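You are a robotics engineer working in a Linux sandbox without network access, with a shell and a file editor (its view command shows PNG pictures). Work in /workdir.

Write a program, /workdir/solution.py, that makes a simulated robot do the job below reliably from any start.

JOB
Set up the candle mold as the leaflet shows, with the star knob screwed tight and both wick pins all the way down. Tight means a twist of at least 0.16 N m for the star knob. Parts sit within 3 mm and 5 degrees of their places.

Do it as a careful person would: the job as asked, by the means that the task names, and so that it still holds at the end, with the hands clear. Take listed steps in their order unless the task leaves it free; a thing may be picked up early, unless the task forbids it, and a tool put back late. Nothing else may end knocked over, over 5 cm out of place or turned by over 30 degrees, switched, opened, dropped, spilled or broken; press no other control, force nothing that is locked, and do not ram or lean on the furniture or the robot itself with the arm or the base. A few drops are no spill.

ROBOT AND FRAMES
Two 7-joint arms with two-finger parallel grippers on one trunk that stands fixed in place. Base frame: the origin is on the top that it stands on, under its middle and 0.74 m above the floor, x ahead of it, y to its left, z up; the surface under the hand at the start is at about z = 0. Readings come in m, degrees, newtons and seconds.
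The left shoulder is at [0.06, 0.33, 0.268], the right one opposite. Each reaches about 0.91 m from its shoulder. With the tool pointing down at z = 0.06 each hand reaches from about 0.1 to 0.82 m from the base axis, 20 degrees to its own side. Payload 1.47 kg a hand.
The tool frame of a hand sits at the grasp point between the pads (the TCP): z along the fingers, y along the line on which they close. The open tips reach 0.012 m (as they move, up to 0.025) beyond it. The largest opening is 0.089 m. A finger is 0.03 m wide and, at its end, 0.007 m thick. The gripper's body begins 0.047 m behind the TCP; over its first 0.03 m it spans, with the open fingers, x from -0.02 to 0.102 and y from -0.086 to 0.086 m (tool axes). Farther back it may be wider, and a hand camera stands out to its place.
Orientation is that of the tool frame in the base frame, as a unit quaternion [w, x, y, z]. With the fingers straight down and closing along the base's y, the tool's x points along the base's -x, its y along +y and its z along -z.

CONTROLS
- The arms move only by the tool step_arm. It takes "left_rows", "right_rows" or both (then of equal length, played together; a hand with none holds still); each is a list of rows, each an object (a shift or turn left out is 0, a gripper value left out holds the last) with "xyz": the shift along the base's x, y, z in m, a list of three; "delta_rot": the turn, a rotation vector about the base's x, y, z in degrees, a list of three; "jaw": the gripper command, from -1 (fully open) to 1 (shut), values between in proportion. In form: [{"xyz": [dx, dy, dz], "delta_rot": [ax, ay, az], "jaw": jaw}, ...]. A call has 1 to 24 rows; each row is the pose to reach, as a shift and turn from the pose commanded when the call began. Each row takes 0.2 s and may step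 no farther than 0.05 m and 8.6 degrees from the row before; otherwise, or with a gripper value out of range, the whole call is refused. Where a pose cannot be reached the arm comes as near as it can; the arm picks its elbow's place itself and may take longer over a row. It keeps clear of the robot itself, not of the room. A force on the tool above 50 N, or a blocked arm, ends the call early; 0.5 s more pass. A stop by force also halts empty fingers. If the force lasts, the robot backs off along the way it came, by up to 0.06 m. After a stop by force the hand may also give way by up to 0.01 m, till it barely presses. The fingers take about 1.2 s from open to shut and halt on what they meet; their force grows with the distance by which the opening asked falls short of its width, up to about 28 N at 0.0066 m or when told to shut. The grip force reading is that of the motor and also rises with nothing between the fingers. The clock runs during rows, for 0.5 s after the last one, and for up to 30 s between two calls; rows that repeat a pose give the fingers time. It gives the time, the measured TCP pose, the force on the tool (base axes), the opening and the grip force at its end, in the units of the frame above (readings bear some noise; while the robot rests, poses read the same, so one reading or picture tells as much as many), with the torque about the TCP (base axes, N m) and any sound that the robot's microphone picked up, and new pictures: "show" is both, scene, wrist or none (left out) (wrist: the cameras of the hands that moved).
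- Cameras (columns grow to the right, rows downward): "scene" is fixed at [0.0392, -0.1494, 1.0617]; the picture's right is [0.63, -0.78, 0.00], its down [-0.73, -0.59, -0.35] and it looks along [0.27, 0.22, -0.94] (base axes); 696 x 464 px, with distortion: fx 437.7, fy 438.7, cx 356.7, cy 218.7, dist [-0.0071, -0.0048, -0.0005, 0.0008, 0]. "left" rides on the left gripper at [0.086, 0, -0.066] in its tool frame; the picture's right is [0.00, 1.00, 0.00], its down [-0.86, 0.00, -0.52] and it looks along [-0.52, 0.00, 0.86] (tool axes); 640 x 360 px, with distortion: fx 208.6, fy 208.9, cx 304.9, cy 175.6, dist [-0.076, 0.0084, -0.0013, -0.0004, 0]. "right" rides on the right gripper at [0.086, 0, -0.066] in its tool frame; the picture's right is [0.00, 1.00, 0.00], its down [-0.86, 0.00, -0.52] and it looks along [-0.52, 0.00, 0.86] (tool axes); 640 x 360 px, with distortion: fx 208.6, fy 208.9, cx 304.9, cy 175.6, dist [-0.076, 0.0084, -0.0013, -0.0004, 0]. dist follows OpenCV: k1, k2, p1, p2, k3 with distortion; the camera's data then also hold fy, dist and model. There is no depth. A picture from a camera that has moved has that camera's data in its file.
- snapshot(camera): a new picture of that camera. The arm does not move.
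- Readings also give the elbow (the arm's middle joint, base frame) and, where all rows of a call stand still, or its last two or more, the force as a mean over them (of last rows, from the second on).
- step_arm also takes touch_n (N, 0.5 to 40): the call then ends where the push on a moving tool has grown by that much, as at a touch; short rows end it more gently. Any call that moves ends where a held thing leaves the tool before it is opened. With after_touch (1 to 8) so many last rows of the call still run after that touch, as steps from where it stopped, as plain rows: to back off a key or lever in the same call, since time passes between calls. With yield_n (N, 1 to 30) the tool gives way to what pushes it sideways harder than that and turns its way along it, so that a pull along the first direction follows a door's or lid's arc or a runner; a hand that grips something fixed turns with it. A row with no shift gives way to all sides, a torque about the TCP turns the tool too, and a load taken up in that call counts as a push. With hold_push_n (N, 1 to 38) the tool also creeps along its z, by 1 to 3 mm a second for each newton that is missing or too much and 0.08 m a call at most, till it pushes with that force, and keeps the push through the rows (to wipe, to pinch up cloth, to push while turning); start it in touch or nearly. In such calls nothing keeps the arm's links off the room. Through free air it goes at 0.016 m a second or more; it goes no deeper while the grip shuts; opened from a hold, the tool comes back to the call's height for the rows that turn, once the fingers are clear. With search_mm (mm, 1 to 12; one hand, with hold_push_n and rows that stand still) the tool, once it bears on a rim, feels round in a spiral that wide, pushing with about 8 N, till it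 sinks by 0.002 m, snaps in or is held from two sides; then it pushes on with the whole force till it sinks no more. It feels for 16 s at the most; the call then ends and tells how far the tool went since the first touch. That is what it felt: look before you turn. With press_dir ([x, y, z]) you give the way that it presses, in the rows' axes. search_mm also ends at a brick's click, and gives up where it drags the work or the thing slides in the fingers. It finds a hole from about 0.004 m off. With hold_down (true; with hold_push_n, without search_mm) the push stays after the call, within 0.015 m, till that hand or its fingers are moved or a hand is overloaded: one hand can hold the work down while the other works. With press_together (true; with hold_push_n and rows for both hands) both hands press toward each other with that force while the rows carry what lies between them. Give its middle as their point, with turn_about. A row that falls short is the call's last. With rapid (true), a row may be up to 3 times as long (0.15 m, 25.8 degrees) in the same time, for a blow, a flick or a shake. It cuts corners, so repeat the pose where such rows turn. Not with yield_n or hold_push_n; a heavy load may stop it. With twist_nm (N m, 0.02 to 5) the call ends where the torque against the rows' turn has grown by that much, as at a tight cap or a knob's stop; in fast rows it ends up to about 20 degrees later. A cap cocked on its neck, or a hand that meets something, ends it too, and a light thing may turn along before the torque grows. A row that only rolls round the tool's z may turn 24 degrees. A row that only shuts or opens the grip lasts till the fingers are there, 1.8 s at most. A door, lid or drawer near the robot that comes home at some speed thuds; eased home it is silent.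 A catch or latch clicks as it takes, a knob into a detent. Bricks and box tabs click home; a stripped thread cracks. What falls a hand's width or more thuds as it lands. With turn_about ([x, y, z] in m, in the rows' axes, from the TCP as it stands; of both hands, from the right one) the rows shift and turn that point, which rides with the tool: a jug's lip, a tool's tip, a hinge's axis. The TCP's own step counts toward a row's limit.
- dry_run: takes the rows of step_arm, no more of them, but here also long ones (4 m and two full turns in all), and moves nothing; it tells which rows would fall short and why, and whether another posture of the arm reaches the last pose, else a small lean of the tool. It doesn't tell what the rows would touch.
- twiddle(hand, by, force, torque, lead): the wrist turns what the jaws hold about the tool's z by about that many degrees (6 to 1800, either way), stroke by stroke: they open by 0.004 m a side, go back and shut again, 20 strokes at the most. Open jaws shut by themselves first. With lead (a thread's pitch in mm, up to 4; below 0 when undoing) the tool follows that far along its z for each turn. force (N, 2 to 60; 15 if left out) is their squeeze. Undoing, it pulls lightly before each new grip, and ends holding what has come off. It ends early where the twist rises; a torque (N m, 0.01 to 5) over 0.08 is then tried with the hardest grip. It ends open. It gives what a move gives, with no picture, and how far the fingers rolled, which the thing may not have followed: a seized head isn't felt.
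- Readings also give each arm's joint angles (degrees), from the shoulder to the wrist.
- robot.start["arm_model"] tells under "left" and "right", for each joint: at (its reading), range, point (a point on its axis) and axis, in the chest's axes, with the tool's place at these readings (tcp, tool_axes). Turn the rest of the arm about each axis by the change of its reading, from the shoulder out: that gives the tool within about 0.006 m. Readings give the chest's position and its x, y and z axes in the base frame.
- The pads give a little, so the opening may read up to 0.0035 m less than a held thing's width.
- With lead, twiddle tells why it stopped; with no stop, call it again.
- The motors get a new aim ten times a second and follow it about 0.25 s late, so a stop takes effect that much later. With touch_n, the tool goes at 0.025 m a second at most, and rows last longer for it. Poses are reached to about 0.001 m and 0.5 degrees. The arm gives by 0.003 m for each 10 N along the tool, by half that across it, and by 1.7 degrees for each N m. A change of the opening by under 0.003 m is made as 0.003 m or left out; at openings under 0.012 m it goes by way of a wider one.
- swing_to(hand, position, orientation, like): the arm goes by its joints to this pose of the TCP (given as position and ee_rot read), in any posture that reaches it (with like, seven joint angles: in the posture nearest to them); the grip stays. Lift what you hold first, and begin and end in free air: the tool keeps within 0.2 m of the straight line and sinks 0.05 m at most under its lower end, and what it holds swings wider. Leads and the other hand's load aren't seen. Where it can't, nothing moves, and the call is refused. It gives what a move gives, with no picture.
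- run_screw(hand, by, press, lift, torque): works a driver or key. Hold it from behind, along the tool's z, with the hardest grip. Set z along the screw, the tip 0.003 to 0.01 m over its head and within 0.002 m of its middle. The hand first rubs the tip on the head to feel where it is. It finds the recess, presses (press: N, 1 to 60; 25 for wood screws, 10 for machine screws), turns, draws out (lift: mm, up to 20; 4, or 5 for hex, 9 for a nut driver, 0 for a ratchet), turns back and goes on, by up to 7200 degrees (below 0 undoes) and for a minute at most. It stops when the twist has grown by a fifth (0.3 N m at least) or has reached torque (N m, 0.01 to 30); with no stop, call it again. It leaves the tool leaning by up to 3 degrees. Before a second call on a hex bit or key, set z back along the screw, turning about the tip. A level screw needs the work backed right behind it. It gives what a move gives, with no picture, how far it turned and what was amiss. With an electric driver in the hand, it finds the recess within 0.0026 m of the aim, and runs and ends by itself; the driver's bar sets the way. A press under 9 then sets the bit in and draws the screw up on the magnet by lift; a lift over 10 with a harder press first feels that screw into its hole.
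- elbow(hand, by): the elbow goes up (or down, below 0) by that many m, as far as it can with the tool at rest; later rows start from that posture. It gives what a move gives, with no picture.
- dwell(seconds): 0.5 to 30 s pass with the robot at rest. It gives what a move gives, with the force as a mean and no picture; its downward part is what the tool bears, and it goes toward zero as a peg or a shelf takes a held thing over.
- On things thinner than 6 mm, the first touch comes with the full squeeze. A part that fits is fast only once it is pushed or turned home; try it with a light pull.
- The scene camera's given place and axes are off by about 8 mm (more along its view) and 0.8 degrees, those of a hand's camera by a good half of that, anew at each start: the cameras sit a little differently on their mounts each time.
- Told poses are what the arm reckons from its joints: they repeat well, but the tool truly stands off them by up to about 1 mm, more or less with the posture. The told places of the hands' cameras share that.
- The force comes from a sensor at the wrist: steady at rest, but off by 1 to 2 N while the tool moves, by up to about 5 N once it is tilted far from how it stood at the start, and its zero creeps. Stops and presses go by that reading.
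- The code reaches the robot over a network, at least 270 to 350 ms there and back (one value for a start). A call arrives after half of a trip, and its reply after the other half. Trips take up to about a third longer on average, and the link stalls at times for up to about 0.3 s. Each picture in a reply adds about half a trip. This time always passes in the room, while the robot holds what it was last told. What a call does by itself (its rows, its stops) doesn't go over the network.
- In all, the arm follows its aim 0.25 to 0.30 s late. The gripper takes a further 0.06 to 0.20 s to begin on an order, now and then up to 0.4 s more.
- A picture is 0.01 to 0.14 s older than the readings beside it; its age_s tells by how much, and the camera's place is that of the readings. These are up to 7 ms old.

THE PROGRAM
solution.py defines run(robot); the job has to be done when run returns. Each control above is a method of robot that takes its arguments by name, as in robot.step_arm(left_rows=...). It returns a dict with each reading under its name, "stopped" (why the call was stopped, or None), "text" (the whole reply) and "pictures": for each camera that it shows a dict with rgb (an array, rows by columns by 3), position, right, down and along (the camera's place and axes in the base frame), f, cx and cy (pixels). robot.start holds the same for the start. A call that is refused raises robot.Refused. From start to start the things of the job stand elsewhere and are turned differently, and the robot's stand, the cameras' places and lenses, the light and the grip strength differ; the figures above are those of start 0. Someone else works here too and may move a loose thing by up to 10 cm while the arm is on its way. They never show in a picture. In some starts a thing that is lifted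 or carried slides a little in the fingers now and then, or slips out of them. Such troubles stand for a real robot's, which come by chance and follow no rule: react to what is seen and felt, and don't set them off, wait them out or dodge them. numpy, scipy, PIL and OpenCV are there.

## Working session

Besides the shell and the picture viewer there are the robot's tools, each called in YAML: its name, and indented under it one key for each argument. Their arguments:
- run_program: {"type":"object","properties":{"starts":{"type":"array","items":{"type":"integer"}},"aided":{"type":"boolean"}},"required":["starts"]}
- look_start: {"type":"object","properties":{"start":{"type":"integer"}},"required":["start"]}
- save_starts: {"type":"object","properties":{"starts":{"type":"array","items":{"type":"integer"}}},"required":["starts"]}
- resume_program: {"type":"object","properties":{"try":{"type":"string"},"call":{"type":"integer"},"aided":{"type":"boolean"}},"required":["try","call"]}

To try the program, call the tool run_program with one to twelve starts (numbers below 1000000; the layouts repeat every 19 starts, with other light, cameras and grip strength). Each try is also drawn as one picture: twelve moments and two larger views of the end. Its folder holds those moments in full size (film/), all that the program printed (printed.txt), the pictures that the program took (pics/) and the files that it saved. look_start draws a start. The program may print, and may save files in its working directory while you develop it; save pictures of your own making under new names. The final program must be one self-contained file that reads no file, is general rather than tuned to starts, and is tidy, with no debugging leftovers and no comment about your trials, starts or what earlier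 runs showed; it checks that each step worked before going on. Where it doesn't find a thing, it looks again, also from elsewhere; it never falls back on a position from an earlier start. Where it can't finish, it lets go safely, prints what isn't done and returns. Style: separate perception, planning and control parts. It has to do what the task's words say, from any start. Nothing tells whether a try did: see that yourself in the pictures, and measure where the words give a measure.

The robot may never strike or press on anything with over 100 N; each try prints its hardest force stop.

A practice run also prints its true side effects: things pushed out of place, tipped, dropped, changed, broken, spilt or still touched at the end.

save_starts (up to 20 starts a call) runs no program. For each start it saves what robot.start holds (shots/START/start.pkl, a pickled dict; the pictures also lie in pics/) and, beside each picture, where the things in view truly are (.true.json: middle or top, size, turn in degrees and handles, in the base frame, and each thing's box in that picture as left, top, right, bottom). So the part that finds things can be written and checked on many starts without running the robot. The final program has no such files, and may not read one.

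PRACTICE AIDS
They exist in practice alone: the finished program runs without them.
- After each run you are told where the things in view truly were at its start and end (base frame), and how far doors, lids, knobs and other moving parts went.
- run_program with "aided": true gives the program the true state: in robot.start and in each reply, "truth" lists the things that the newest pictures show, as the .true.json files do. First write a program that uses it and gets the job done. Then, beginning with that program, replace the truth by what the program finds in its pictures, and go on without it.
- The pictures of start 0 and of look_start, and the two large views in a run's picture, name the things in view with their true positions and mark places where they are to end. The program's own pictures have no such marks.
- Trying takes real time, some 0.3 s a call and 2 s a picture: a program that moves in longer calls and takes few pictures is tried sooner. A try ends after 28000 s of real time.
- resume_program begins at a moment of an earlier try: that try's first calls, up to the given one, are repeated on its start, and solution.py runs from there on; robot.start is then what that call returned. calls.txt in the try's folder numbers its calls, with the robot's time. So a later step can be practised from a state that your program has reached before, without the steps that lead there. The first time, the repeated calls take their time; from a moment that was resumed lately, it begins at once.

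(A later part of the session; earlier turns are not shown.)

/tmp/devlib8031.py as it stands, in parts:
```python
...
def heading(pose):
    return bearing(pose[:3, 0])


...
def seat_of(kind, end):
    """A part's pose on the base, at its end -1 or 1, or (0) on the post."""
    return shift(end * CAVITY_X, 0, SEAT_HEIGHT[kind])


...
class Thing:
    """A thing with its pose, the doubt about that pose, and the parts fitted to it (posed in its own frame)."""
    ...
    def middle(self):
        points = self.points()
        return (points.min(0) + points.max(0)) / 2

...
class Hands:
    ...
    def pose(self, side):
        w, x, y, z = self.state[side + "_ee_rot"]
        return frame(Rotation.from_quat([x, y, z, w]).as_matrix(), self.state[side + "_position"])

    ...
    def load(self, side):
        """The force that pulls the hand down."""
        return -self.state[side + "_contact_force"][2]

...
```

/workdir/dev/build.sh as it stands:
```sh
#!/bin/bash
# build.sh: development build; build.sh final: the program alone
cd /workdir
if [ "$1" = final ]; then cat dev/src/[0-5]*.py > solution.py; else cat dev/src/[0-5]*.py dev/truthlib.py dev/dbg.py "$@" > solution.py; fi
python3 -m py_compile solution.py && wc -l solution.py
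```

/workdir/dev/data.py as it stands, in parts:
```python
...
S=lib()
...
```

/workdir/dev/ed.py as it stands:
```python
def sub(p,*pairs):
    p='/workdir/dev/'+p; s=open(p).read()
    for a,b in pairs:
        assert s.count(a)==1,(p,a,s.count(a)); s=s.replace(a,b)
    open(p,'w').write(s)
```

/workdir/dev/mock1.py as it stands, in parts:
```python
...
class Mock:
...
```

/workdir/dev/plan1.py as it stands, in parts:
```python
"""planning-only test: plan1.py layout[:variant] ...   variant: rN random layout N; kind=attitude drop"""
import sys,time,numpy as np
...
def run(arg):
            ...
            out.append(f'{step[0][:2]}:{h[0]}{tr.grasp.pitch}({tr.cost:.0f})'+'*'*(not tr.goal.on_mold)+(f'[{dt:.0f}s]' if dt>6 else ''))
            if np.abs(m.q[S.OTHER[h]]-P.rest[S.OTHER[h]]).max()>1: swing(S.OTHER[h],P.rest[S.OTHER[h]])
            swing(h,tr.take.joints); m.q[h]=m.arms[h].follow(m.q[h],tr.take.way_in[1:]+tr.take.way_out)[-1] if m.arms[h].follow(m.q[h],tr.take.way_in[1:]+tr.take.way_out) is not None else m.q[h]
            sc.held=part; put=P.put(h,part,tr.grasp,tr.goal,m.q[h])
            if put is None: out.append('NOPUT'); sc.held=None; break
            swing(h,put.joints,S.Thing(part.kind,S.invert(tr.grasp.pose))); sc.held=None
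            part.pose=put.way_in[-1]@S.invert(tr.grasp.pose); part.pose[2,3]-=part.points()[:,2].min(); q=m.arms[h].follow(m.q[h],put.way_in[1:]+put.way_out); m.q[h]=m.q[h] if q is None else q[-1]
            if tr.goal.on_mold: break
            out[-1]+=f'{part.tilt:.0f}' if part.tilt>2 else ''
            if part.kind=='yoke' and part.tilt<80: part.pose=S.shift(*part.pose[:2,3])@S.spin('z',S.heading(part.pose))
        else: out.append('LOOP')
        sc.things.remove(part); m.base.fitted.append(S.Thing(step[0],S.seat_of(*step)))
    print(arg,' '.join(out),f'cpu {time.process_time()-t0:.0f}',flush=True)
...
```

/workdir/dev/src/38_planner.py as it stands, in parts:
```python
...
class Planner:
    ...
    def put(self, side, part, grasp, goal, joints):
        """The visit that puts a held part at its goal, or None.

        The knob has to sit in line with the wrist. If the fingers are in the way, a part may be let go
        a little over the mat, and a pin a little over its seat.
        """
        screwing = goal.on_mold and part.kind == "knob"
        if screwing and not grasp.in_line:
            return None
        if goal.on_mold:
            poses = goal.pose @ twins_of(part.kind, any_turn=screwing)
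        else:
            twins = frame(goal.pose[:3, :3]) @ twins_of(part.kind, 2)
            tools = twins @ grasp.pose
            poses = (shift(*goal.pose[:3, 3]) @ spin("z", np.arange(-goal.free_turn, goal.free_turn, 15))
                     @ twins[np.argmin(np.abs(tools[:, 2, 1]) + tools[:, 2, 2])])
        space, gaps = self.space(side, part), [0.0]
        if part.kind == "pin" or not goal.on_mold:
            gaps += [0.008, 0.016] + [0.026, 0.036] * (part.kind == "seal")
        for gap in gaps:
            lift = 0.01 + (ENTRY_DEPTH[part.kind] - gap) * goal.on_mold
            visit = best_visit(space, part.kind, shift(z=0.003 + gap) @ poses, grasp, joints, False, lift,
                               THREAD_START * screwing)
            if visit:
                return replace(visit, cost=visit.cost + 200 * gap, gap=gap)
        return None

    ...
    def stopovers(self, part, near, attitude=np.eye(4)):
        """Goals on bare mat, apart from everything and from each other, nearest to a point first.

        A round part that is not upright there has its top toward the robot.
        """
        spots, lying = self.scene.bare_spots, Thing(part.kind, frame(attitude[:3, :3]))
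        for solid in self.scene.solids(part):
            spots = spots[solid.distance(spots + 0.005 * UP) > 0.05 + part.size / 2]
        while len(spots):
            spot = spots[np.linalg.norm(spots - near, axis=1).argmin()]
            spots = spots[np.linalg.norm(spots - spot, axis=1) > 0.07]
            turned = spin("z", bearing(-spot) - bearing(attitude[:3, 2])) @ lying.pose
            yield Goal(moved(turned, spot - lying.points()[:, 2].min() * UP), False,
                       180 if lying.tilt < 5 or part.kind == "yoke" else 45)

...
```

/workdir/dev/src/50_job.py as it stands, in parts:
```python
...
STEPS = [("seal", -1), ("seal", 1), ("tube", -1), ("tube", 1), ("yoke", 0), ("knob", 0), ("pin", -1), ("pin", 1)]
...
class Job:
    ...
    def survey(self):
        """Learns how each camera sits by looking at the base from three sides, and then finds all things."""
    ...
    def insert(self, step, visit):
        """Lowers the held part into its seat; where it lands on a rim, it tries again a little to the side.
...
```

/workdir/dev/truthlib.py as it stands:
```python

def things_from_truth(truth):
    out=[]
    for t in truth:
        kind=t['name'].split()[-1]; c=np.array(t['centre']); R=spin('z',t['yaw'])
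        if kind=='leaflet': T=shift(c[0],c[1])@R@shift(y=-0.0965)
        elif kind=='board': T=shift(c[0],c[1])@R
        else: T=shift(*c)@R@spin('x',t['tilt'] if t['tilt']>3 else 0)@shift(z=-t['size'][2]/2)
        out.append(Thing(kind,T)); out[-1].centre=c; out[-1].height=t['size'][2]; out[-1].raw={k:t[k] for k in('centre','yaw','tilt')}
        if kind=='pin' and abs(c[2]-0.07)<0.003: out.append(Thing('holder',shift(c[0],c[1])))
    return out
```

```bash
cd /workdir/dev && python3 - <<'E'
from ed import sub
sub('src/38_planner.py',
('''180 if lying.tilt < 5 or part.kind == "yoke" else 45)''','''180 if lying.tilt < 5 or part.kind in ("seal", "yoke") else 45)'''),
('''[0.026, 0.036] * (part.kind == "seal")''','''[0.03, 0.045] * (part.kind == "seal")'''),
('''        A round part that is not upright there has its top toward the robot.''','''        A tube, knob or pin that is not upright there has its top toward the robot.'''))
sub('plan1.py',("            if part.kind=='yoke' and part.tilt<80:","            if part.kind in('yoke','seal') and part.tilt<(80 if part.kind=='yoke' else 68):"),
("out[-1]+=f'{part.tilt:.0f}' if","out[-1]+=f'{part.tilt:.0f}g{put.gap}' if"))
E
export OMP_NUM_THREADS=1; (timeout 560 python3 plan1.py 5:seal=180 2:seal=180 0:seal=180 3:seal=180/1 > /tmp/m1.txt 2>&1 &) ; timeout 560 python3 plan1.py 7:seal=180 10:seal=180 1:seal=180 9:seal=180/1 > /tmp/m2.txt 2>&1; sleep 5; cat /tmp/m1.txt /tmp/m2.txt
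```

```text
5:seal=180 se:l10(3)<1 0 12 j88> se:r-120(20)*[17s]<2 6 26 j170>62g0.045 se:l0(2)<2 6 38 j136> cpu 21
2:seal=180 se:l0(2)<1 0 14 j38> se:r-120(20)*[18s]<1 0 29 j164>62g0.045 se:l0(2)<1 0 19 j77> cpu 21
0:seal=180 se:r-30(7)[18s]<2 2 12 j125> se:r-120(20)*[39s]<3 6 72 j225>62g0.045 se:r0(2)<2 6 39 j59> cpu 60
3:seal=180/1 se:l0(2)<1 0 18 j31> se:l-120(18)*[18s]<2 25 82 j127>62g0.045 se:r0(2)<1 1 18 j102> cpu 22
loaded 12 mean rise/len [0.044 0.317] high 1
7:seal=180 se:r-30(10)*[91s]<3 6 54 j101> se:r0(2)<3 6 48 j63> se:r-120(20)*[38s]<2 6 38 j175>62g0.045 se:r0(2)<2 6 37 j98> cpu 134
10:seal=180 se:r-30(6)[6s]<2 2 19 j123> se:r-120(19)*[28s]<2 6 29 j168>62g0.045 se:r0(2)<2 2 37 j57> cpu 36
1:seal=180 se:l10(3)<1 0 14 j88> se:l-120(18)*[18s]<2 14 55 j149>62g0.045 se:l10(2)<3 6 37 j37> cpu 22
9:seal=180/1 se:l0(2)<1 0 15 j11> se:r165(7)*[13s]<1 2 21 j113>180g0.0 se:r-120(18)*[9s]<1 0 8 j177>62g0.045 se:l0(3)<1 0 23 j120> cpu 26
loaded 14 mean rise/len [0.041 0.31 ] high 1
```

```bash
cd /workdir && sed -n 196,238p runs/017_start48/log.txt | cut -c1-170; cat > dev/x_resume.py <<'E'

def prepare(job, spy):
    job.scene.last_fitted = [Thing(k, seat_of(k, e)) for k, e in STEPS[:1]]
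    del STEPS[2:]
E
dev/build.sh dev/x_resume.py; grep -n "" runs/017_start48/calls.txt | sed -n 120,135p | cut -c1-150
```

```text
   c120 t318 step_ r 8x xyz=[0.0, 0.0, -7.2] {'touch_n': 3} -> [285.9, 171.5, 42.4] F[0.3, 0.7, 0.8] Tz0.05 op46.4/14 stopped in row 7 (right hand): the force on the tool
   c121 t319 step_ r 3x xyz=[0.0, 0.0, 0.0] {'hold_push_n': 5} -> [285.9, 171.5, 42.3] F[-0.8, -1.0, 6.0] Tz-0.01 op46.4/14 
<< lower 1.4
   c122 t321 step_ r 1x jaw=-0.37  -> [285.9, 171.4, 42.3] F[0.4, 0.2, 0.0] Tz0.02 op61.2/0 
   c123 t322 step_ r 2x xyz=[17.2, 10.2, 34.7]  -> [302.0, 181.0, 74.3] F[0.4, -0.1, -0.2] Tz-0.01 op61.2/0 
   c124 view40
report seal 0.93 [1.4, -0.0, -0.6] 1.1
   c125 t324 step_ r 3x xyz=[0.5, 2.0, 100.7] delta_rot=[-0.08, -0.18, 0.17]  -> [303.1, 183.6, 174.7] F[0.1, -0.1, -0.3] Tz-0.01 op61.2/0 
>> search 
   c126 view41
   c127 t329 swing r   -> [320.4, -200.8, 380.0] F[0.1, -0.2, 0.1] Tz0.02 op61.2/0 
   c128 view42
   c129 t333 swing r   -> [500.2, 0.7, 379.9] F[0.0, 0.3, -0.3] Tz0.02 op61.2/0 
   c130 view43
   c131 t340 swing r   -> [400.5, -300.1, 380.0] F[0.5, 0.7, -0.2] Tz-0.01 op61.2/0 
   c132 view44
   c133 t344 swing r   -> [550.2, -99.7, 380.2] F[0.3, 0.0, -0.5] Tz0.0 op61.2/0 
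   c134 view45
   c135 t351 swing r   -> [400.2, -100.3, 380.7] F[0.4, 0.6, -0.2] Tz0.02 op61.2/0 
   c136 view46
   c137 t358 swing r   -> [199.4, -600.1, 400.9] F[0.1, 0.1, 0.0] Tz0.01 op61.2/0 
   c138 t360 swing l   -> [319.3, 199.7, 380.1] F[-0.3, 0.2, -0.7] Tz-0.02 op41.3/2 
   c139 view47
   c140 t366 swing l   -> [500.1, -0.3, 380.0] F[-0.6, 0.0, 0.1] Tz0.02 op40.2/0  SOUND thud, thud
   c141 view48
   c142 t372 swing l   -> [399.3, 300.4, 380.3] F[-0.2, -0.1, -0.2] Tz0.0 op40.2/0 
   c143 view49
>> fetch 
<< fetch 210
>> take ('se:l0', 3.5)
   c144 t381 step_ l 1x jaw=-0.53  -> [399.4, 300.3, 380.3] F[-0.3, -0.3, -0.2] Tz-0.01 op67.9/0 
   c145 t386 swing l   -> [376.4, 129.4, 174.7] F[-1.0, 0.0, -0.3] Tz0.0 op67.9/0 
>> look_at 
   c146 view50
!! look_at Moved things at the seal are not as they were
!! take Moved things at the seal are not as they were
>> fetch 
<< fetch 262
>> take ('se:r150*', 8.0)
   c147 t418 step_ r 1x jaw=-0.53  -> [199.7, -599.9, 400.8] F[0.1, 0.3, 0.0] Tz0.01 op67.9/0 
   c148 t422 swing l   -> [199.4, 600.2, 399.8] F[-0.5, -0.3, -0.2] Tz-0.01 op67.9/0 
   c149 t423 swing r   -> [317.6, -453.4, 398.7] F[0.1, 0.2, -0.1] Tz0.01 op67.9/0 
   c150 t426 swing r   -> [357.8, 150.0, 174.0] F[-0.1, 0.2, -1.1] Tz0.02 op67.9/0 
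2208 solution.py
120:120 317.6 s step_arm
121:121 319.0 s step_arm
122:122 320.9 s step_arm
123:123 322.1 s step_arm
124:124 322.4 s snapshot
125:125 324.1 s step_arm
126:126 324.4 s snapshot
127:127 328.6 s swing_to
128:128 329.0 s snapshot
129:129 333.2 s swing_to
130:130 333.5 s snapshot
131:131 339.5 s swing_to
132:132 339.8 s snapshot
133:133 344.0 s swing_to
134:134 344.3 s snapshot
135:135 351.1 s swing_to
```

resume_program:
  try: "017_start48"
  call: 148

```text
start 48: the program ran to its end; ended at 734 s after 118 calls; force stops 0; side effects: none; picture: runs/019_start48/film.png
truly, at the start (base frame, m): mold base middle [0.26, 0.125, 0.062], turned -113.0 degrees; mold seal middle [0.205, 0.283, 0.018], turned -90.0 degrees; mold tube middle [0.265, 0.37, 0.052], turned -90.0 degrees; wick pin middle [0.273, 0.281, 0.07], turned -90.0 degrees; mold seal middle [0.363, -0.201, 0.016], turned 103.0 degrees; mold tube middle [0.247, -0.267, 0.024], turned -179.0 degrees; wick pin middle [0.271, -0.081, 0.07], turned -90.0 degrees; mold yoke middle [0.332, 0.325, 0.018], turned -90.0 degrees; star knob middle [0.169, -0.191, 0.021], turned 149.0 degrees; star knob board middle [0.26, -0.125, 0.025], turned -90.0 degrees; candle mold leaflet middle [0.518, 0.163, 0.133], turned -89.0 degrees; yoke board middle [0.26, 0.325, 0.025], turned -90.0 degrees
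truly, at the end (base frame, m): mold base middle [0.26, 0.125, 0.062], turned -113.0 degrees; mold seal middle [0.277, 0.166, 0.019], turned 22.0 degrees; mold tube middle [0.265, 0.37, 0.052], turned -90.0 degrees; wick pin middle [0.273, 0.281, 0.07], turned -90.0 degrees; mold seal middle [0.242, 0.084, 0.019], turned -116.0 degrees; mold tube middle [0.247, -0.267, 0.024], turned -179.0 degrees; wick pin middle [0.271, -0.081, 0.07], turned -90.0 degrees; mold yoke middle [0.332, 0.325, 0.018], turned -90.0 degrees; star knob middle [0.169, -0.191, 0.021], turned 149.0 degrees
At the seal: the seal slipped out.
At the seal: the right hand did not arrive: stopped in row 7 (right hand): the force on the tool changed by as much as was asked; the commanded pose now lies on the row's line, as far along as the tool got.
Not done: the knob is not tight.
se:r165* se:r-120* se:r-120* se:r-105* se:r-120* se:r0 cpu 141
```

```bash
cd /workdir/runs/019_start48 && sed -n 28,200p log.txt | cut -c1-190
```

```text
<< survey [('leaflet', [422.0, 161.0, 0.0], 0), ('base', [260.0, 125.0, 1.0], 0), ('board', [261.0, -125.0, -0.0], 0), ('board', [260.0, 325.0, 0.0], 0), ('tube', [264.0, 370.0, 9.0], 0), ('
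>> fetch 
<< fetch 49
>> take ('se:r165*', 5.9)
   c27 t508 swing r   -> [366.1, 139.7, 174.3] F[-0.2, 0.2, 0.0] Tz0.02 op67.9/0 
>> look_at 
   c28 view11
<< look_at ('seal', None, 0.89)
   c29 t510 step_ r 3x xyz=[0.0, 0.0, -102.9]  -> [366.2, 139.5, 72.2] F[0.2, 0.1, 0.2] Tz0.01 op67.9/0 
>> look_at 
   c30 view12
<< look_at ('seal', None, 0.96)
   c31 t514 step_ r 6x xyz=[8.6, -1.2, -39.0] delta_rot=[-0.72, -1.85, 0.05] {'touch_n': 5} -> [375.0, 138.1, 33.2] F[0.4, 0.2, 0.0] Tz0.0 op67.9/0 
   c32 t516 step_ r 1x jaw=1.0  -> [374.7, 138.2, 33.7] F[0.3, -0.3, 2.3] Tz0.01 op46.0/21 
   c33 t518 step_ r 5x xyz=[0.0, 0.0, 145.0] delta_rot=[0.72, 1.85, -0.05]  -> [374.2, 138.0, 178.8] F[0.1, 0.5, -0.4] Tz-0.01 op46.0/21 
   c34 view13
>> check_hold 
<< check_hold (None, [0.77, 0.87, 0.87, 0.86])
>> deliver 
>> set_down 
   c35 t522 swing r   -> [426.7, -113.3, 238.6] F[0.4, 0.2, -0.5] Tz0.0 op46.0/20 
   c36 t523 swing r   -> [444.0, -196.8, 178.5] F[0.1, 0.1, -0.8] Tz0.0 op46.0/21 
   c37 view14
>> check_hold 
<< check_hold (None, [0.84, 0.84, 0.84, 0.84])
   c38 t525 step_ r 4x xyz=[-0.0, 0.1, -137.3] delta_rot=[0.13, -0.0, 0.01]  -> [444.1, -197.1, 41.8] F[-0.1, 0.2, -0.5] Tz0.03 op45.6/21 
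   c39 t528 step_ r 12x xyz=[0.0, 0.0, -12.0] {'touch_n': 3} -> [444.4, -197.0, 34.3] F[-0.1, 0.5, 0.8] Tz0.02 op46.0/21 stopped in row 10 (right hand): the force on the tool changed by as m
   c40 t530 step_ r 1x jaw=-0.53  -> [444.4, -197.0, 34.3] F[0.0, 0.4, 0.6] Tz0.02 op67.9/0 
   c41 t531 step_ r 2x xyz=[8.1, 3.6, 39.0]  -> [452.0, -193.4, 74.0] F[0.4, 0.3, 0.4] Tz0.01 op67.5/0 
   c42 view15
   c43 t533 step_ r 3x xyz=[-0.4, -0.6, 101.7] delta_rot=[-0.17, 0.2, -0.13]  -> [451.4, -193.8, 175.3] F[0.3, 0.4, -0.7] Tz0.02 op67.5/0 
>> fetch 
<< fetch 74
>> take ('se:r-120*', 18.4)
   c44 t559 swing r   -> [448.8, -194.0, 426.0] F[0.3, 0.1, -0.3] Tz0.01 op67.5/0 
   c45 t561 swing r   -> [486.2, -210.3, 175.1] F[0.2, 0.0, -0.4] Tz0.01 op67.9/0 
>> look_at 
   c46 view16
<< look_at ('seal', None, 0.94)
   c47 t564 step_ r 4x xyz=[0.0, 0.0, -123.9]  -> [485.2, -211.2, 51.6] F[0.4, 0.4, 0.4] Tz0.06 op67.9/0 
>> look_at 
   c48 view17
<< look_at ('seal', None, 0.81)
   c49 t568 step_ r 6x xyz=[-34.3, 8.4, -21.1] delta_rot=[0.01, 0.08, 0.07] {'touch_n': 5} -> [451.5, -202.9, 30.5] F[0.0, 0.3, 0.1] Tz0.03 op67.9/0 
   c50 t570 step_ r 1x jaw=1.0  -> [451.8, -202.9, 30.8] F[0.2, 0.1, 0.5] Tz0.04 op45.6/21 
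   c51 t572 step_ r 5x xyz=[0.0, 0.0, 144.4] delta_rot=[-0.01, -0.08, -0.07]  -> [451.3, -203.3, 174.6] F[0.0, 0.3, -0.4] Tz0.04 op23.8/1 stopped in row 5 (right hand): the held thing left t
   c52 t573 step_ r 1x xyz=[-0.1, 0.9, -0.1] delta_rot=[0.06, -0.18, 0.09]  -> [451.4, -202.1, 174.6] F[0.2, 0.7, -0.2] Tz0.1 op0.0/18 
   c53 view18
>> check_hold 
!! check_hold Moved the seal slipped out
!! take Moved the seal slipped out
   c54 t575 step_ r 1x jaw=-0.53  -> [451.4, -202.1, 174.7] F[0.2, 0.8, -0.1] Tz0.11 op67.5/0 
>> search 
   c55 view19
>> fetch 
<< fetch 93
>> take ('se:r-120*', 18.2)
   c56 t595 swing r   -> [467.6, -235.9, 175.2] F[-0.3, 0.3, -0.5] Tz0.01 op67.5/0 
>> look_at 
   c57 view20
<< look_at ('seal', None, 0.94)
   c58 t598 step_ r 4x xyz=[0.0, 0.0, -127.9]  -> [467.7, -235.7, 47.0] F[0.2, 0.4, 0.2] Tz0.05 op67.5/0 
>> look_at 
   c59 view21
<< look_at ('seal', None, 0.86)
   c60 t601 step_ r 7x xyz=[-23.1, 27.0, -19.5] delta_rot=[1.38, -0.6, -0.17] {'touch_n': 5} -> [444.5, -208.6, 27.8] F[0.6, 0.8, 0.0] Tz0.13 op67.5/0 
   c61 t603 step_ r 1x jaw=1.0  -> [443.5, -208.9, 28.3] F[0.4, 0.0, 0.0] Tz0.03 op46.0/22 
   c62 t605 step_ r 5x xyz=[0.0, 0.0, 146.4] delta_rot=[-1.38, 0.6, 0.17]  -> [443.5, -209.1, 174.3] F[-0.1, 0.2, -0.6] Tz-0.01 op46.0/21 
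   c63 view22
>> check_hold 
<< check_hold (None, [0.44, 0.56, 0.73, 0.73])
>> deliver 
>> set_down 
   c64 t607 swing r   -> [449.6, -204.6, 179.7] F[0.5, 0.7, -0.3] Tz0.09 op46.0/22 
   c65 view23
>> check_hold 
<< check_hold (None, [0.76, 0.81, 0.81, 0.82])
   c66 t609 step_ r 4x xyz=[-0.1, -0.3, -137.2]  -> [449.6, -205.0, 41.8] F[0.2, 0.4, -0.1] Tz0.05 op46.0/21 
   c67 t612 step_ r 12x xyz=[0.0, 0.0, -12.0] {'touch_n': 3} -> [449.3, -205.1, 35.2] F[0.1, 0.1, 1.0] Tz0.06 op46.0/22 stopped in row 10 (right hand): the force on the tool changed by as mu
   c68 t614 step_ r 1x jaw=-0.53  -> [449.3, -205.1, 35.2] F[0.4, 0.3, 0.2] Tz0.05 op67.9/0 
   c69 t615 step_ r 2x xyz=[27.3, -12.5, 26.4]  -> [476.0, -217.8, 61.9] F[-0.1, 0.2, -0.2] Tz0.01 op67.9/0 
   c70 view24
   c71 t618 step_ r 3x xyz=[-0.2, 0.6, 113.4] delta_rot=[-0.12, 0.01, 0.09]  -> [476.3, -215.8, 174.4] F[0.0, 0.2, 0.1] Tz0.03 op67.9/0 
>> fetch 
<< fetch 112
>> take ('se:r-105*', 14.7)
   c72 t638 swing r   -> [490.7, -221.3, 175.2] F[0.1, 0.8, 1.0] Tz0.1 op67.9/0 
>> look_at 
   c73 view25
<< look_at ('seal', None, 0.89)
   c74 t641 step_ r 4x xyz=[0.0, 0.0, -132.1]  -> [490.9, -223.2, 43.5] F[-0.2, 0.1, -0.1] Tz-0.02 op67.9/0 
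>> look_at 
   c75 view26
<< look_at ('seal', None, 0.87)
   c76 t645 step_ r 7x xyz=[-33.7, 13.7, -16.6] delta_rot=[2.28, 4.01, 0.19] {'touch_n': 5} -> [462.0, -210.5, 29.1] F[0.4, -0.5, 1.9] Tz-0.04 op67.9/0 stopped in row 7 (right hand): the for
!! take Trouble the right hand did not arrive: stopped in row 7 (right hand): the force on the tool changed by as much as was asked; the commanded pose now lies on the row's line, as far alo
   c77 t646 step_ r 5x xyz=[28.5, -12.0, 145.9] delta_rot=[-1.84, -3.45, -0.32]  -> [489.5, -223.0, 174.3] F[0.4, 0.3, 0.1] Tz0.04 op67.9/0 
>> fetch 
<< fetch 135
>> take ('se:r-120*', 18.1)
   c78 t670 swing r   -> [485.4, -219.9, 175.1] F[-0.1, 0.1, 0.4] Tz0.01 op67.9/0 
>> look_at 
   c79 view27
<< look_at ('seal', None, 0.93)
   c80 t673 step_ r 4x xyz=[0.0, 0.0, -124.2]  -> [485.8, -219.2, 51.3] F[0.2, 0.6, -0.1] Tz0.06 op67.9/0 
>> look_at 
   c81 view28
<< look_at ('seal', None, 0.83)
   c82 t678 step_ r 7x xyz=[-31.6, 12.6, -21.2] delta_rot=[0.26, 0.15, 0.23] {'touch_n': 5} -> [453.5, -207.1, 29.1] F[0.3, 0.1, -0.2] Tz0.02 op67.9/0 
   c83 t680 step_ r 1x jaw=1.0  -> [453.7, -206.3, 29.6] F[0.6, 0.7, -0.1] Tz0.11 op46.0/21 
   c84 t682 step_ r 5x xyz=[0.0, 0.0, 145.2] delta_rot=[-0.26, -0.15, -0.23]  -> [453.2, -206.8, 174.9] F[0.0, 0.3, -0.5] Tz0.05 op46.0/21 
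   c85 view29
>> check_hold 
<< check_hold (None, [0.77, 0.77, 0.8, 0.81])
>> deliver 
>> set_down 
   REFUSED swing_to it found no way there; nothing moved
   c86 t685 swing r   -> [464.4, -219.4, 199.4] F[-0.1, 0.8, -0.6] Tz0.06 op46.0/21 
   c87 t689 swing r   -> [498.6, -255.2, 174.9] F[0.6, 0.7, -0.5] Tz0.05 op46.0/21 
   c88 view30
>> check_hold 
<< check_hold (None, [0.87, 0.86, 0.85, 0.87])
   c89 t691 step_ r 3x xyz=[0.1, -0.0, -94.6]  -> [498.4, -254.6, 80.3] F[0.5, 0.5, -0.3] Tz0.04 op46.0/21 
   c90 t693 step_ r 7x xyz=[0.0, 0.0, -6.0] {'touch_n': 3} -> [497.6, -254.9, 74.5] F[0.3, 0.8, -0.1] Tz0.01 op46.0/21 
   c91 t694 step_ r 1x jaw=-0.53  -> [497.6, -254.9, 74.6] F[0.3, 0.8, 0.4] Tz0.02 op67.9/0 
   c92 t696 step_ r 2x xyz=[-6.3, -33.5, 21.0]  -> [491.7, -288.2, 95.0] F[0.0, 0.2, -0.4] Tz0.01 op67.9/0 
   c93 view31
   c94 t698 step_ r 2x xyz=[-0.1, 0.0, 79.6]  -> [491.1, -288.3, 175.2] F[-0.2, 0.8, 0.3] Tz-0.04 op67.9/0 
>> fetch 
<< fetch 139
>> take ('se:r0', 2.4)
   c95 t702 swing r   -> [497.3, -271.0, 174.8] F[0.2, 0.8, -0.1] Tz0.0 op67.9/0 
>> look_at 
   c96 view32
<< look_at ('seal', None, 0.9)
   c97 t704 step_ r 3x xyz=[0.0, -0.0, -109.5]  -> [497.7, -271.7, 65.2] F[0.1, -0.2, -0.2] Tz0.0 op67.9/0 
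>> look_at 
   c98 view33
<< look_at ('seal', None, 0.91)
   c99 t708 step_ r 6x xyz=[1.0, 0.1, -39.7] delta_rot=[-0.32, 0.18, -0.19] {'touch_n': 5} -> [498.6, -271.4, 25.2] F[0.4, 0.3, 0.1] Tz0.01 op67.9/0 
   c100 t710 step_ r 1x jaw=1.0  -> [498.7, -271.6, 26.1] F[0.4, 0.5, 0.5] Tz0.0 op45.6/21 
   c101 t712 step_ r 5x xyz=[0.0, 0.0, 149.5] delta_rot=[0.32, -0.18, 0.19]  -> [497.9, -272.1, 175.1] F[0.3, 0.9, -0.4] Tz-0.01 op45.6/20 
   c102 view34
>> check_hold 
<< check_hold (None, [0.71, 0.74, 0.73, 0.74])
>> deliver 
   c103 t716 swing r   -> [241.6, 84.9, 174.8] F[0.2, 0.5, -0.3] Tz-0.01 op45.6/21 
>> insert 
>> sight 
>> look_at 
   c104 view35
>> check_hold 
<< check_hold (None, [0.84, 0.85, 0.84, 0.84])
<< look_at ('base', None, 0.84)
<< sight ([240.9, 84.3, 35.8], [0.3, 0.3, 25.5])
   c105 t719 step_ r 9x xyz=[-0.6, -0.1, -127.2] delta_rot=[0.04, 0.03, 0.08]  -> [241.3, 84.1, 47.6] F[0.0, 0.6, -0.4] Tz0.0 op45.6/21 
>> sight 
>> look_at 
   c106 view36
>> check_hold 
<< check_hold (None, [0.9, 0.9, 0.9, 0.89])
<< look_at ('base', None, 0.63)
<< sight ([241.1, 84.2, 35.9], [0.3, 0.8, 25.6])
   c107 t721 step_ r 1x xyz=[0.1, -0.1, -6.9]  -> [241.5, 84.5, 40.6] F[0.2, 0.4, 0.1] Tz0.0 op45.6/21 
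>> lower 
   c108 t723 step_ r 7x xyz=[0.0, 0.0, -6.7] {'touch_n': 3} -> [241.4, 84.4, 38.3] F[0.1, 0.2, 0.7] Tz0.01 op45.6/21 stopped in row 6 (right hand): the force on the tool changed by as much a
   c109 t724 step_ r 3x xyz=[0.0, 0.0, 0.0] {'hold_push_n': 5} -> [241.5, 84.5, 38.2] F[-0.6, -2.0, 4.9] Tz0.06 op45.6/21 
<< lower 2.3
   c110 t726 step_ r 1x jaw=-0.53  -> [241.4, 84.4, 38.1] F[0.1, 0.5, 0.2] Tz0.0 op67.5/0 
   c111 t727 step_ r 2x xyz=[-0.1, -0.0, 40.0]  -> [241.0, 84.4, 75.0] F[0.3, 0.4, -0.1] Tz0.01 op67.5/0 
   c112 view37
report seal 0.93 [1.2, 0.1, -0.2] 1.1
   c113 t729 step_ r 3x xyz=[0.5, -0.0, 100.0] delta_rot=[-0.22, 0.02, 0.08]  -> [240.8, 83.8, 174.7] F[0.2, 0.5, -0.8] Tz0.01 op67.5/0 
```

```bash
cd /workdir/dev && export OMP_NUM_THREADS=1; (timeout 560 python3 mock1.py 6 17 > /tmp/m1.txt 2>&1 &) ; timeout 560 python3 mock1.py 14 5:seal.drop180 > /tmp/m2.txt 2>&1; sleep 20; cat /tmp/m1.txt /tmp/m2.txt; awk 'length>120' src/*.py
```

```text
== 6
At the seal: no way was found to take the seal.
At the seal: no way was found to take the seal.
At the seal: no way was found to take the seal.
At the seal: no way was found to take the seal.
Not done: a seal is not fitted, a tube is not fitted, a tube is not fitted, a yoke is not fitted, a knob is not fitted, a pin is not fitted, a pin is not fitted, the knob is not tight.
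   se:l0(2) | se0.4 | seated 1 sim 101 pics 22 cpu 120
== 17
The mold is set up.
   se:r0(2) se:l0(2) tu:l0(0) tu:r-50(6) yo:r0(2) kn:r-10(5)* kn:l0(1) pi:r0(1) pi:l0(1) | se0.4 se0.4 tu0.3 tu0.1 yo0.1 kn0.3 pi0.5 pi0.6 | seated 8 sim 500 pics 63 cpu 38
== 14
The mold is set up.
   se:l0(4) se:l-15(8) tu:l-10(2) tu:r-30(5) yo:r0(3) kn:l0(1) pi:l0(1) pi:r0(1) | se0.4 se0.1 tu0.2 tu0.2 yo0.1 kn0.0 pi0.6 pi0.6 | seated 8 sim 472 pics 58 cpu 69
== 5:seal.drop180
   [dropped at [0.41 0.3  0.  ] ]
At the seal: the right arm was stopped on its way: the thing left the hand.
At the seal: things at the seal are not as they were.
   [left tilted 62]
   [left tilted 62]
   [left tilted 62]
At the seal: the fingers did not close on the seal as planned.
   [left tilted 62]
At the seal: the fingers did not close on the seal as planned.
The mold is set up.
   se:r0(2) se:r10(2) se:l10(3) se:l-120(19)* se:l-60(5)* se:l-45(9) se:r-45(10) se:r-40(9) tu:l0(1) tu:l20(1) yo:r10(4) kn:l0(1) pi:l0(1) pi:l0(1) | se0.4 se0.4 tu0.3 tu0.3 yo0.1 kn0.2 pi0.5 pi0.6 | seated 8 sim 583 pics 77 cpu 184
```

look_start:
  start: 6

```text
time_s: 0.0
left_position: [0.3733, 0.1182, 0.3424]
left_ee_rot: [0.0, 0.0, 1.0, 0.0]
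left_contact_force: [0.0, 0.0, 0.0]
left_ft_torque: [0.0, 0.0, 0.0]
left_opening: 0.089
left_grasp_force: 0.1
left_joint angles: [51.0, -20.2, -13.9, 117.7, -4.8, 81.9, -141.4]
left_elbow: [0.0358, 0.3791, 0.5609]
right_position: [0.3624, -0.1479, 0.3341]
right_ee_rot: [0.0, 0.0, 1.0, -0.001]
right_contact_force: [0.0, 0.0, 0.0]
right_ft_torque: [0.0, 0.0, 0.0]
right_opening: 0.089
right_grasp_force: 0.1
right_joint angles: [59.1, -26.7, -21.8, 122.9, -9.8, 82.3, -139.2]
right_elbow: [0.0321, -0.416, 0.5522]
chest position: [0.0002, 0.0001, 0.2681]
chest axes: [[1.0, 0.0, 0.0], [0.0, 1.0, 0.0], [0.0, 0.0, 1.0]]
pictures: runs/020_start6/pics/000_scene.png, runs/020_start6/pics/000_right.png, runs/020_start6/pics/000_left.png
```

```bash
cd /workdir/dev && export OMP_NUM_THREADS=1; python3 - <<'E'
from mock1 import *
m=Mock(6)
for t in m.things: print(t.kind,t.middle.round(3),round(t.tilt),round(S.heading(t.pose)), t.pose[:3,3].round(3))
for k in (6,25):
  for f in glob.glob(f'/workdir/shots/{k}/pics/*scene*.true.json'):
    for x in json.load(open(f))['things']: print(k,{a:b for a,b in x.items() if a not in('box',)})
E
ls /workdir/runs | grep -E 'start(6|25|44)$'; cat /workdir/runs/017_start44/printed.txt | head
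```

```text
base [ 0.517 -0.05   0.068] 0 -5 [ 0.517 -0.05   0.   ]
seal [ 0.317 -0.095  0.018] 0 0 [ 0.317 -0.095  0.009]
tube [ 0.23  -0.035  0.052] 0 0 [ 0.23  -0.035  0.009]
pin [ 0.319 -0.027  0.07 ] 0 0 [ 0.319 -0.027  0.011]
holder [ 0.319 -0.027  0.024] 0 0 [ 0.319 -0.027  0.   ]
seal [ 0.719 -0.111  0.018] 0 -151 [ 0.719 -0.111  0.009]
tube [0.792 0.02  0.052] 0 162 [0.792 0.02  0.009]
pin [ 0.69  -0.036  0.07 ] 0 9 [ 0.69  -0.036  0.011]
holder [ 0.69  -0.036  0.024] 0 0 [ 0.69  -0.036  0.   ]
yoke [0.275 0.032 0.018] 0 0 [0.275 0.032 0.009]
knob [0.725 0.026 0.021] 0 9 [0.725 0.026 0.01 ]
board [ 0.275 -0.04   0.004] 0 0 [ 0.275 -0.04   0.   ]
leaflet [0.606 0.357 0.132] 0 83 [0.702 0.345 0.   ]
board [ 0.725 -0.04   0.004] 0 0 [ 0.725 -0.04   0.   ]
6 {'name': 'mold base', 'centre': [0.517, -0.05, 0.062], 'size': [0.17, 0.076, 0.124], 'yaw': -5.0, 'tilt': 0, 'foot_top_z': [0.0, 0.124]}
6 {'name': 'mold seal', 'centre': [0.317, -0.095, 0.018], 'size': [0.05, 0.05, 0.018], 'yaw': 0.0, 'tilt': 0, 'foot_top_z': [0.009, 0.027]}
6 {'name': 'mold tube', 'centre': [0.23, -0.035, 0.052], 'size': [0.049, 0.049, 0.085], 'yaw': 0.0, 'tilt': 0, 'foot_top_z': [0.009, 0.094]}
6 {'name': 'wick pin', 'centre': [0.319, -0.027, 0.07], 'size': [0.014, 0.014, 0.118], 'yaw': 0.0, 'tilt': 1, 'foot_top_z': [0.011, 0.129]}
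6 {'name': 'mold seal', 'centre': [0.719, -0.111, 0.018], 'size': [0.05, 0.05, 0.018], 'yaw': -151.0, 'tilt': 0, 'foot_top_z': [0.009, 0.027]}
6 {'name': 'mold tube', 'centre': [0.792, 0.02, 0.052], 'size': [0.049, 0.049, 0.085], 'yaw': 162.0, 'tilt': 0, 'foot_top_z': [0.009, 0.094]}
6 {'name': 'wick pin', 'centre': [0.69, -0.036, 0.07], 'size': [0.014, 0.014, 0.118], 'yaw': 9.0, 'tilt': 1, 'foot_top_z': [0.011, 0.129]}
6 {'name': 'mold yoke', 'centre': [0.275, 0.032, 0.018], 'size': [0.146, 0.02, 0.018], 'yaw': 0.0, 'tilt': 0, 'foot_top_z': [0.009, 0.027]}
6 {'name': 'star knob', 'centre': [0.725, 0.026, 0.021], 'size': [0.036, 0.032, 0.023], 'yaw': 9.0, 'tilt': 0, 'foot_top_z': [0.009, 0.032]}
6 {'name': 'yoke board', 'centre': [0.275, -0.04, 0.025], 'size': [0.17, 0.19, 0.049], 'yaw': 0.0, 'tilt': 0, 'foot_top_z': [0.0, 0.049]}
6 {'name': 'candle mold leaflet', 'centre': [0.606, 0.357, 0.133], 'size': [0.42, 0.193, 0.265], 'yaw': 83.0, 'tilt': 0, 'foot_top_z': [0.0, 0.265]}
25 {'name': 'mold base', 'centre': [0.517, -0.05, 0.062], 'size': [0.17, 0.076, 0.124], 'yaw': -5.0, 'tilt': 0, 'foot_top_z': [0.0, 0.124]}
25 {'name': 'mold seal', 'centre': [0.317, -0.095, 0.018], 'size': [0.05, 0.05, 0.018], 'yaw': 0.0, 'tilt': 0, 'foot_top_z': [0.009, 0.027]}
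25 {'name': 'mold tube', 'centre': [0.23, -0.035, 0.052], 'size': [0.049, 0.049, 0.085], 'yaw': 0.0, 'tilt': 0, 'foot_top_z': [0.009, 0.094]}
25 {'name': 'wick pin', 'centre': [0.319, -0.027, 0.07], 'size': [0.014, 0.014, 0.118], 'yaw': 0.0, 'tilt': 1, 'foot_top_z': [0.011, 0.129]}
25 {'name': 'mold seal', 'centre': [0.719, -0.111, 0.018], 'size': [0.05, 0.05, 0.018], 'yaw': -151.0, 'tilt': 0, 'foot_top_z': [0.009, 0.027]}
25 {'name': 'mold tube', 'centre': [0.792, 0.02, 0.052], 'size': [0.049, 0.049, 0.085], 'yaw': 162.0, 'tilt': 0, 'foot_top_z': [0.009, 0.094]}
25 {'name': 'wick pin', 'centre': [0.69, -0.036, 0.07], 'size': [0.014, 0.014, 0.118], 'yaw': 9.0, 'tilt': 1, 'foot_top_z': [0.011, 0.129]}
25 {'name': 'mold yoke', 'centre': [0.275, 0.032, 0.018], 'size': [0.146, 0.02, 0.018], 'yaw': 0.0, 'tilt': 0, 'foot_top_z': [0.009, 0.027]}
25 {'name': 'star knob', 'centre': [0.725, 0.026, 0.021], 'size': [0.036, 0.032, 0.023], 'yaw': 9.0, 'tilt': 0, 'foot_top_z': [0.009, 0.032]}
25 {'name': 'candle mold leaflet', 'centre': [0.606, 0.357, 0.133], 'size': [0.42, 0.193, 0.265], 'yaw': 83.0, 'tilt': 0, 'foot_top_z': [0.0, 0.265]}
25 {'name': 'yoke board', 'centre': [0.275, -0.04, 0.025], 'size': [0.17, 0.19, 0.049], 'yaw': 0.0, 'tilt': 0, 'foot_top_z': [0.0, 0.049]}
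017_start44
020_start6
At the seal: the leaflet or the base was not found.
At the seal: the leaflet or the base was not found.
At the seal: the leaflet or the base was not found.
At the seal: the leaflet or the base was not found.
At the seal: the leaflet or the base was not found.
At the seal: the leaflet or the base was not found.
At the seal: the leaflet or the base was not found.
At the seal: the leaflet or the base was not found.
At the seal: the leaflet or the base was not found.
At the seal: the leaflet or the base was not found.
```

View /workdir/runs/020_start6/pics/000_scene.png

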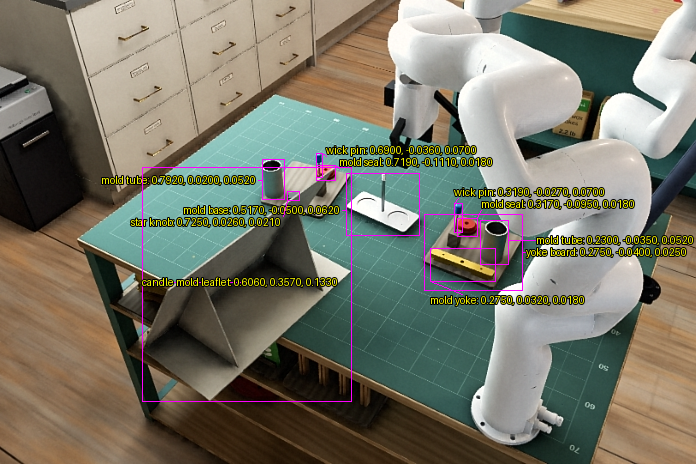

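```bash
cd /workdir/dev && export OMP_NUM_THREADS=1; (timeout 500 python3 plan1.py 6 > /tmp/m1.txt 2>&1 &); cat > /tmp/t.py <<'E'
import sys; sys.path.insert(0,'/workdir/dev')
from mock1 import *
m=Mock(6); J=S.Job(m); J.survey()
for t in J.scene.things: print(t.kind,t.middle.round(3),round(t.tilt),round(S.heading(t.pose)), t.pose[:3,3].round(3))
E
python3 /tmp/t.py; sleep 20; cat /tmp/m1.txt
```

```text
base [ 0.517 -0.05   0.068] 0 -5 [ 0.517 -0.05   0.   ]
board [ 0.725 -0.04   0.004] 0 0 [ 0.725 -0.04  -0.   ]
board [ 0.275 -0.04   0.004] 0 0 [ 0.275 -0.04  -0.   ]
tube [0.792 0.02  0.052] 0 -3 [0.792 0.02  0.009]
tube [ 0.23  -0.035  0.052] 0 -1 [ 0.23  -0.035  0.009]
seal [ 0.718 -0.111  0.019] 1 -179 [ 0.718 -0.111  0.01 ]
seal [ 0.317 -0.095  0.018] 0 0 [ 0.317 -0.095  0.009]
pin [ 0.69  -0.036  0.07 ] 0 0 [ 0.69  -0.036  0.011]
holder [ 0.69  -0.036  0.024] 0 0 [ 0.69  -0.036  0.   ]
pin [ 0.319 -0.027  0.07 ] 0 0 [ 0.319 -0.027  0.011]
holder [ 0.319 -0.027  0.024] 0 0 [ 0.319 -0.027  0.   ]
yoke [0.276 0.032 0.018] 0 0 [0.276 0.032 0.009]
knob [0.725 0.026 0.02 ] 0 9 [0.725 0.026 0.009]
6 se:l0(2)<1 0 16 j25> se:r10(2)<1 0 17 j78> tu:l0(1)<1 2 25 j54> tu:l20(2)<2 6 25 j41> yo:l0(2)<1 2 27 j52> kn:l10(3)*<3 14 51 j122> kn:l0(1)<1 0 13 j46> pi:l0(1)<1 1 16 j28> pi:r0(1)<1 0 9 j66> cpu 8
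loaded 9 mean rise/len [0.028 0.221] high 1
```

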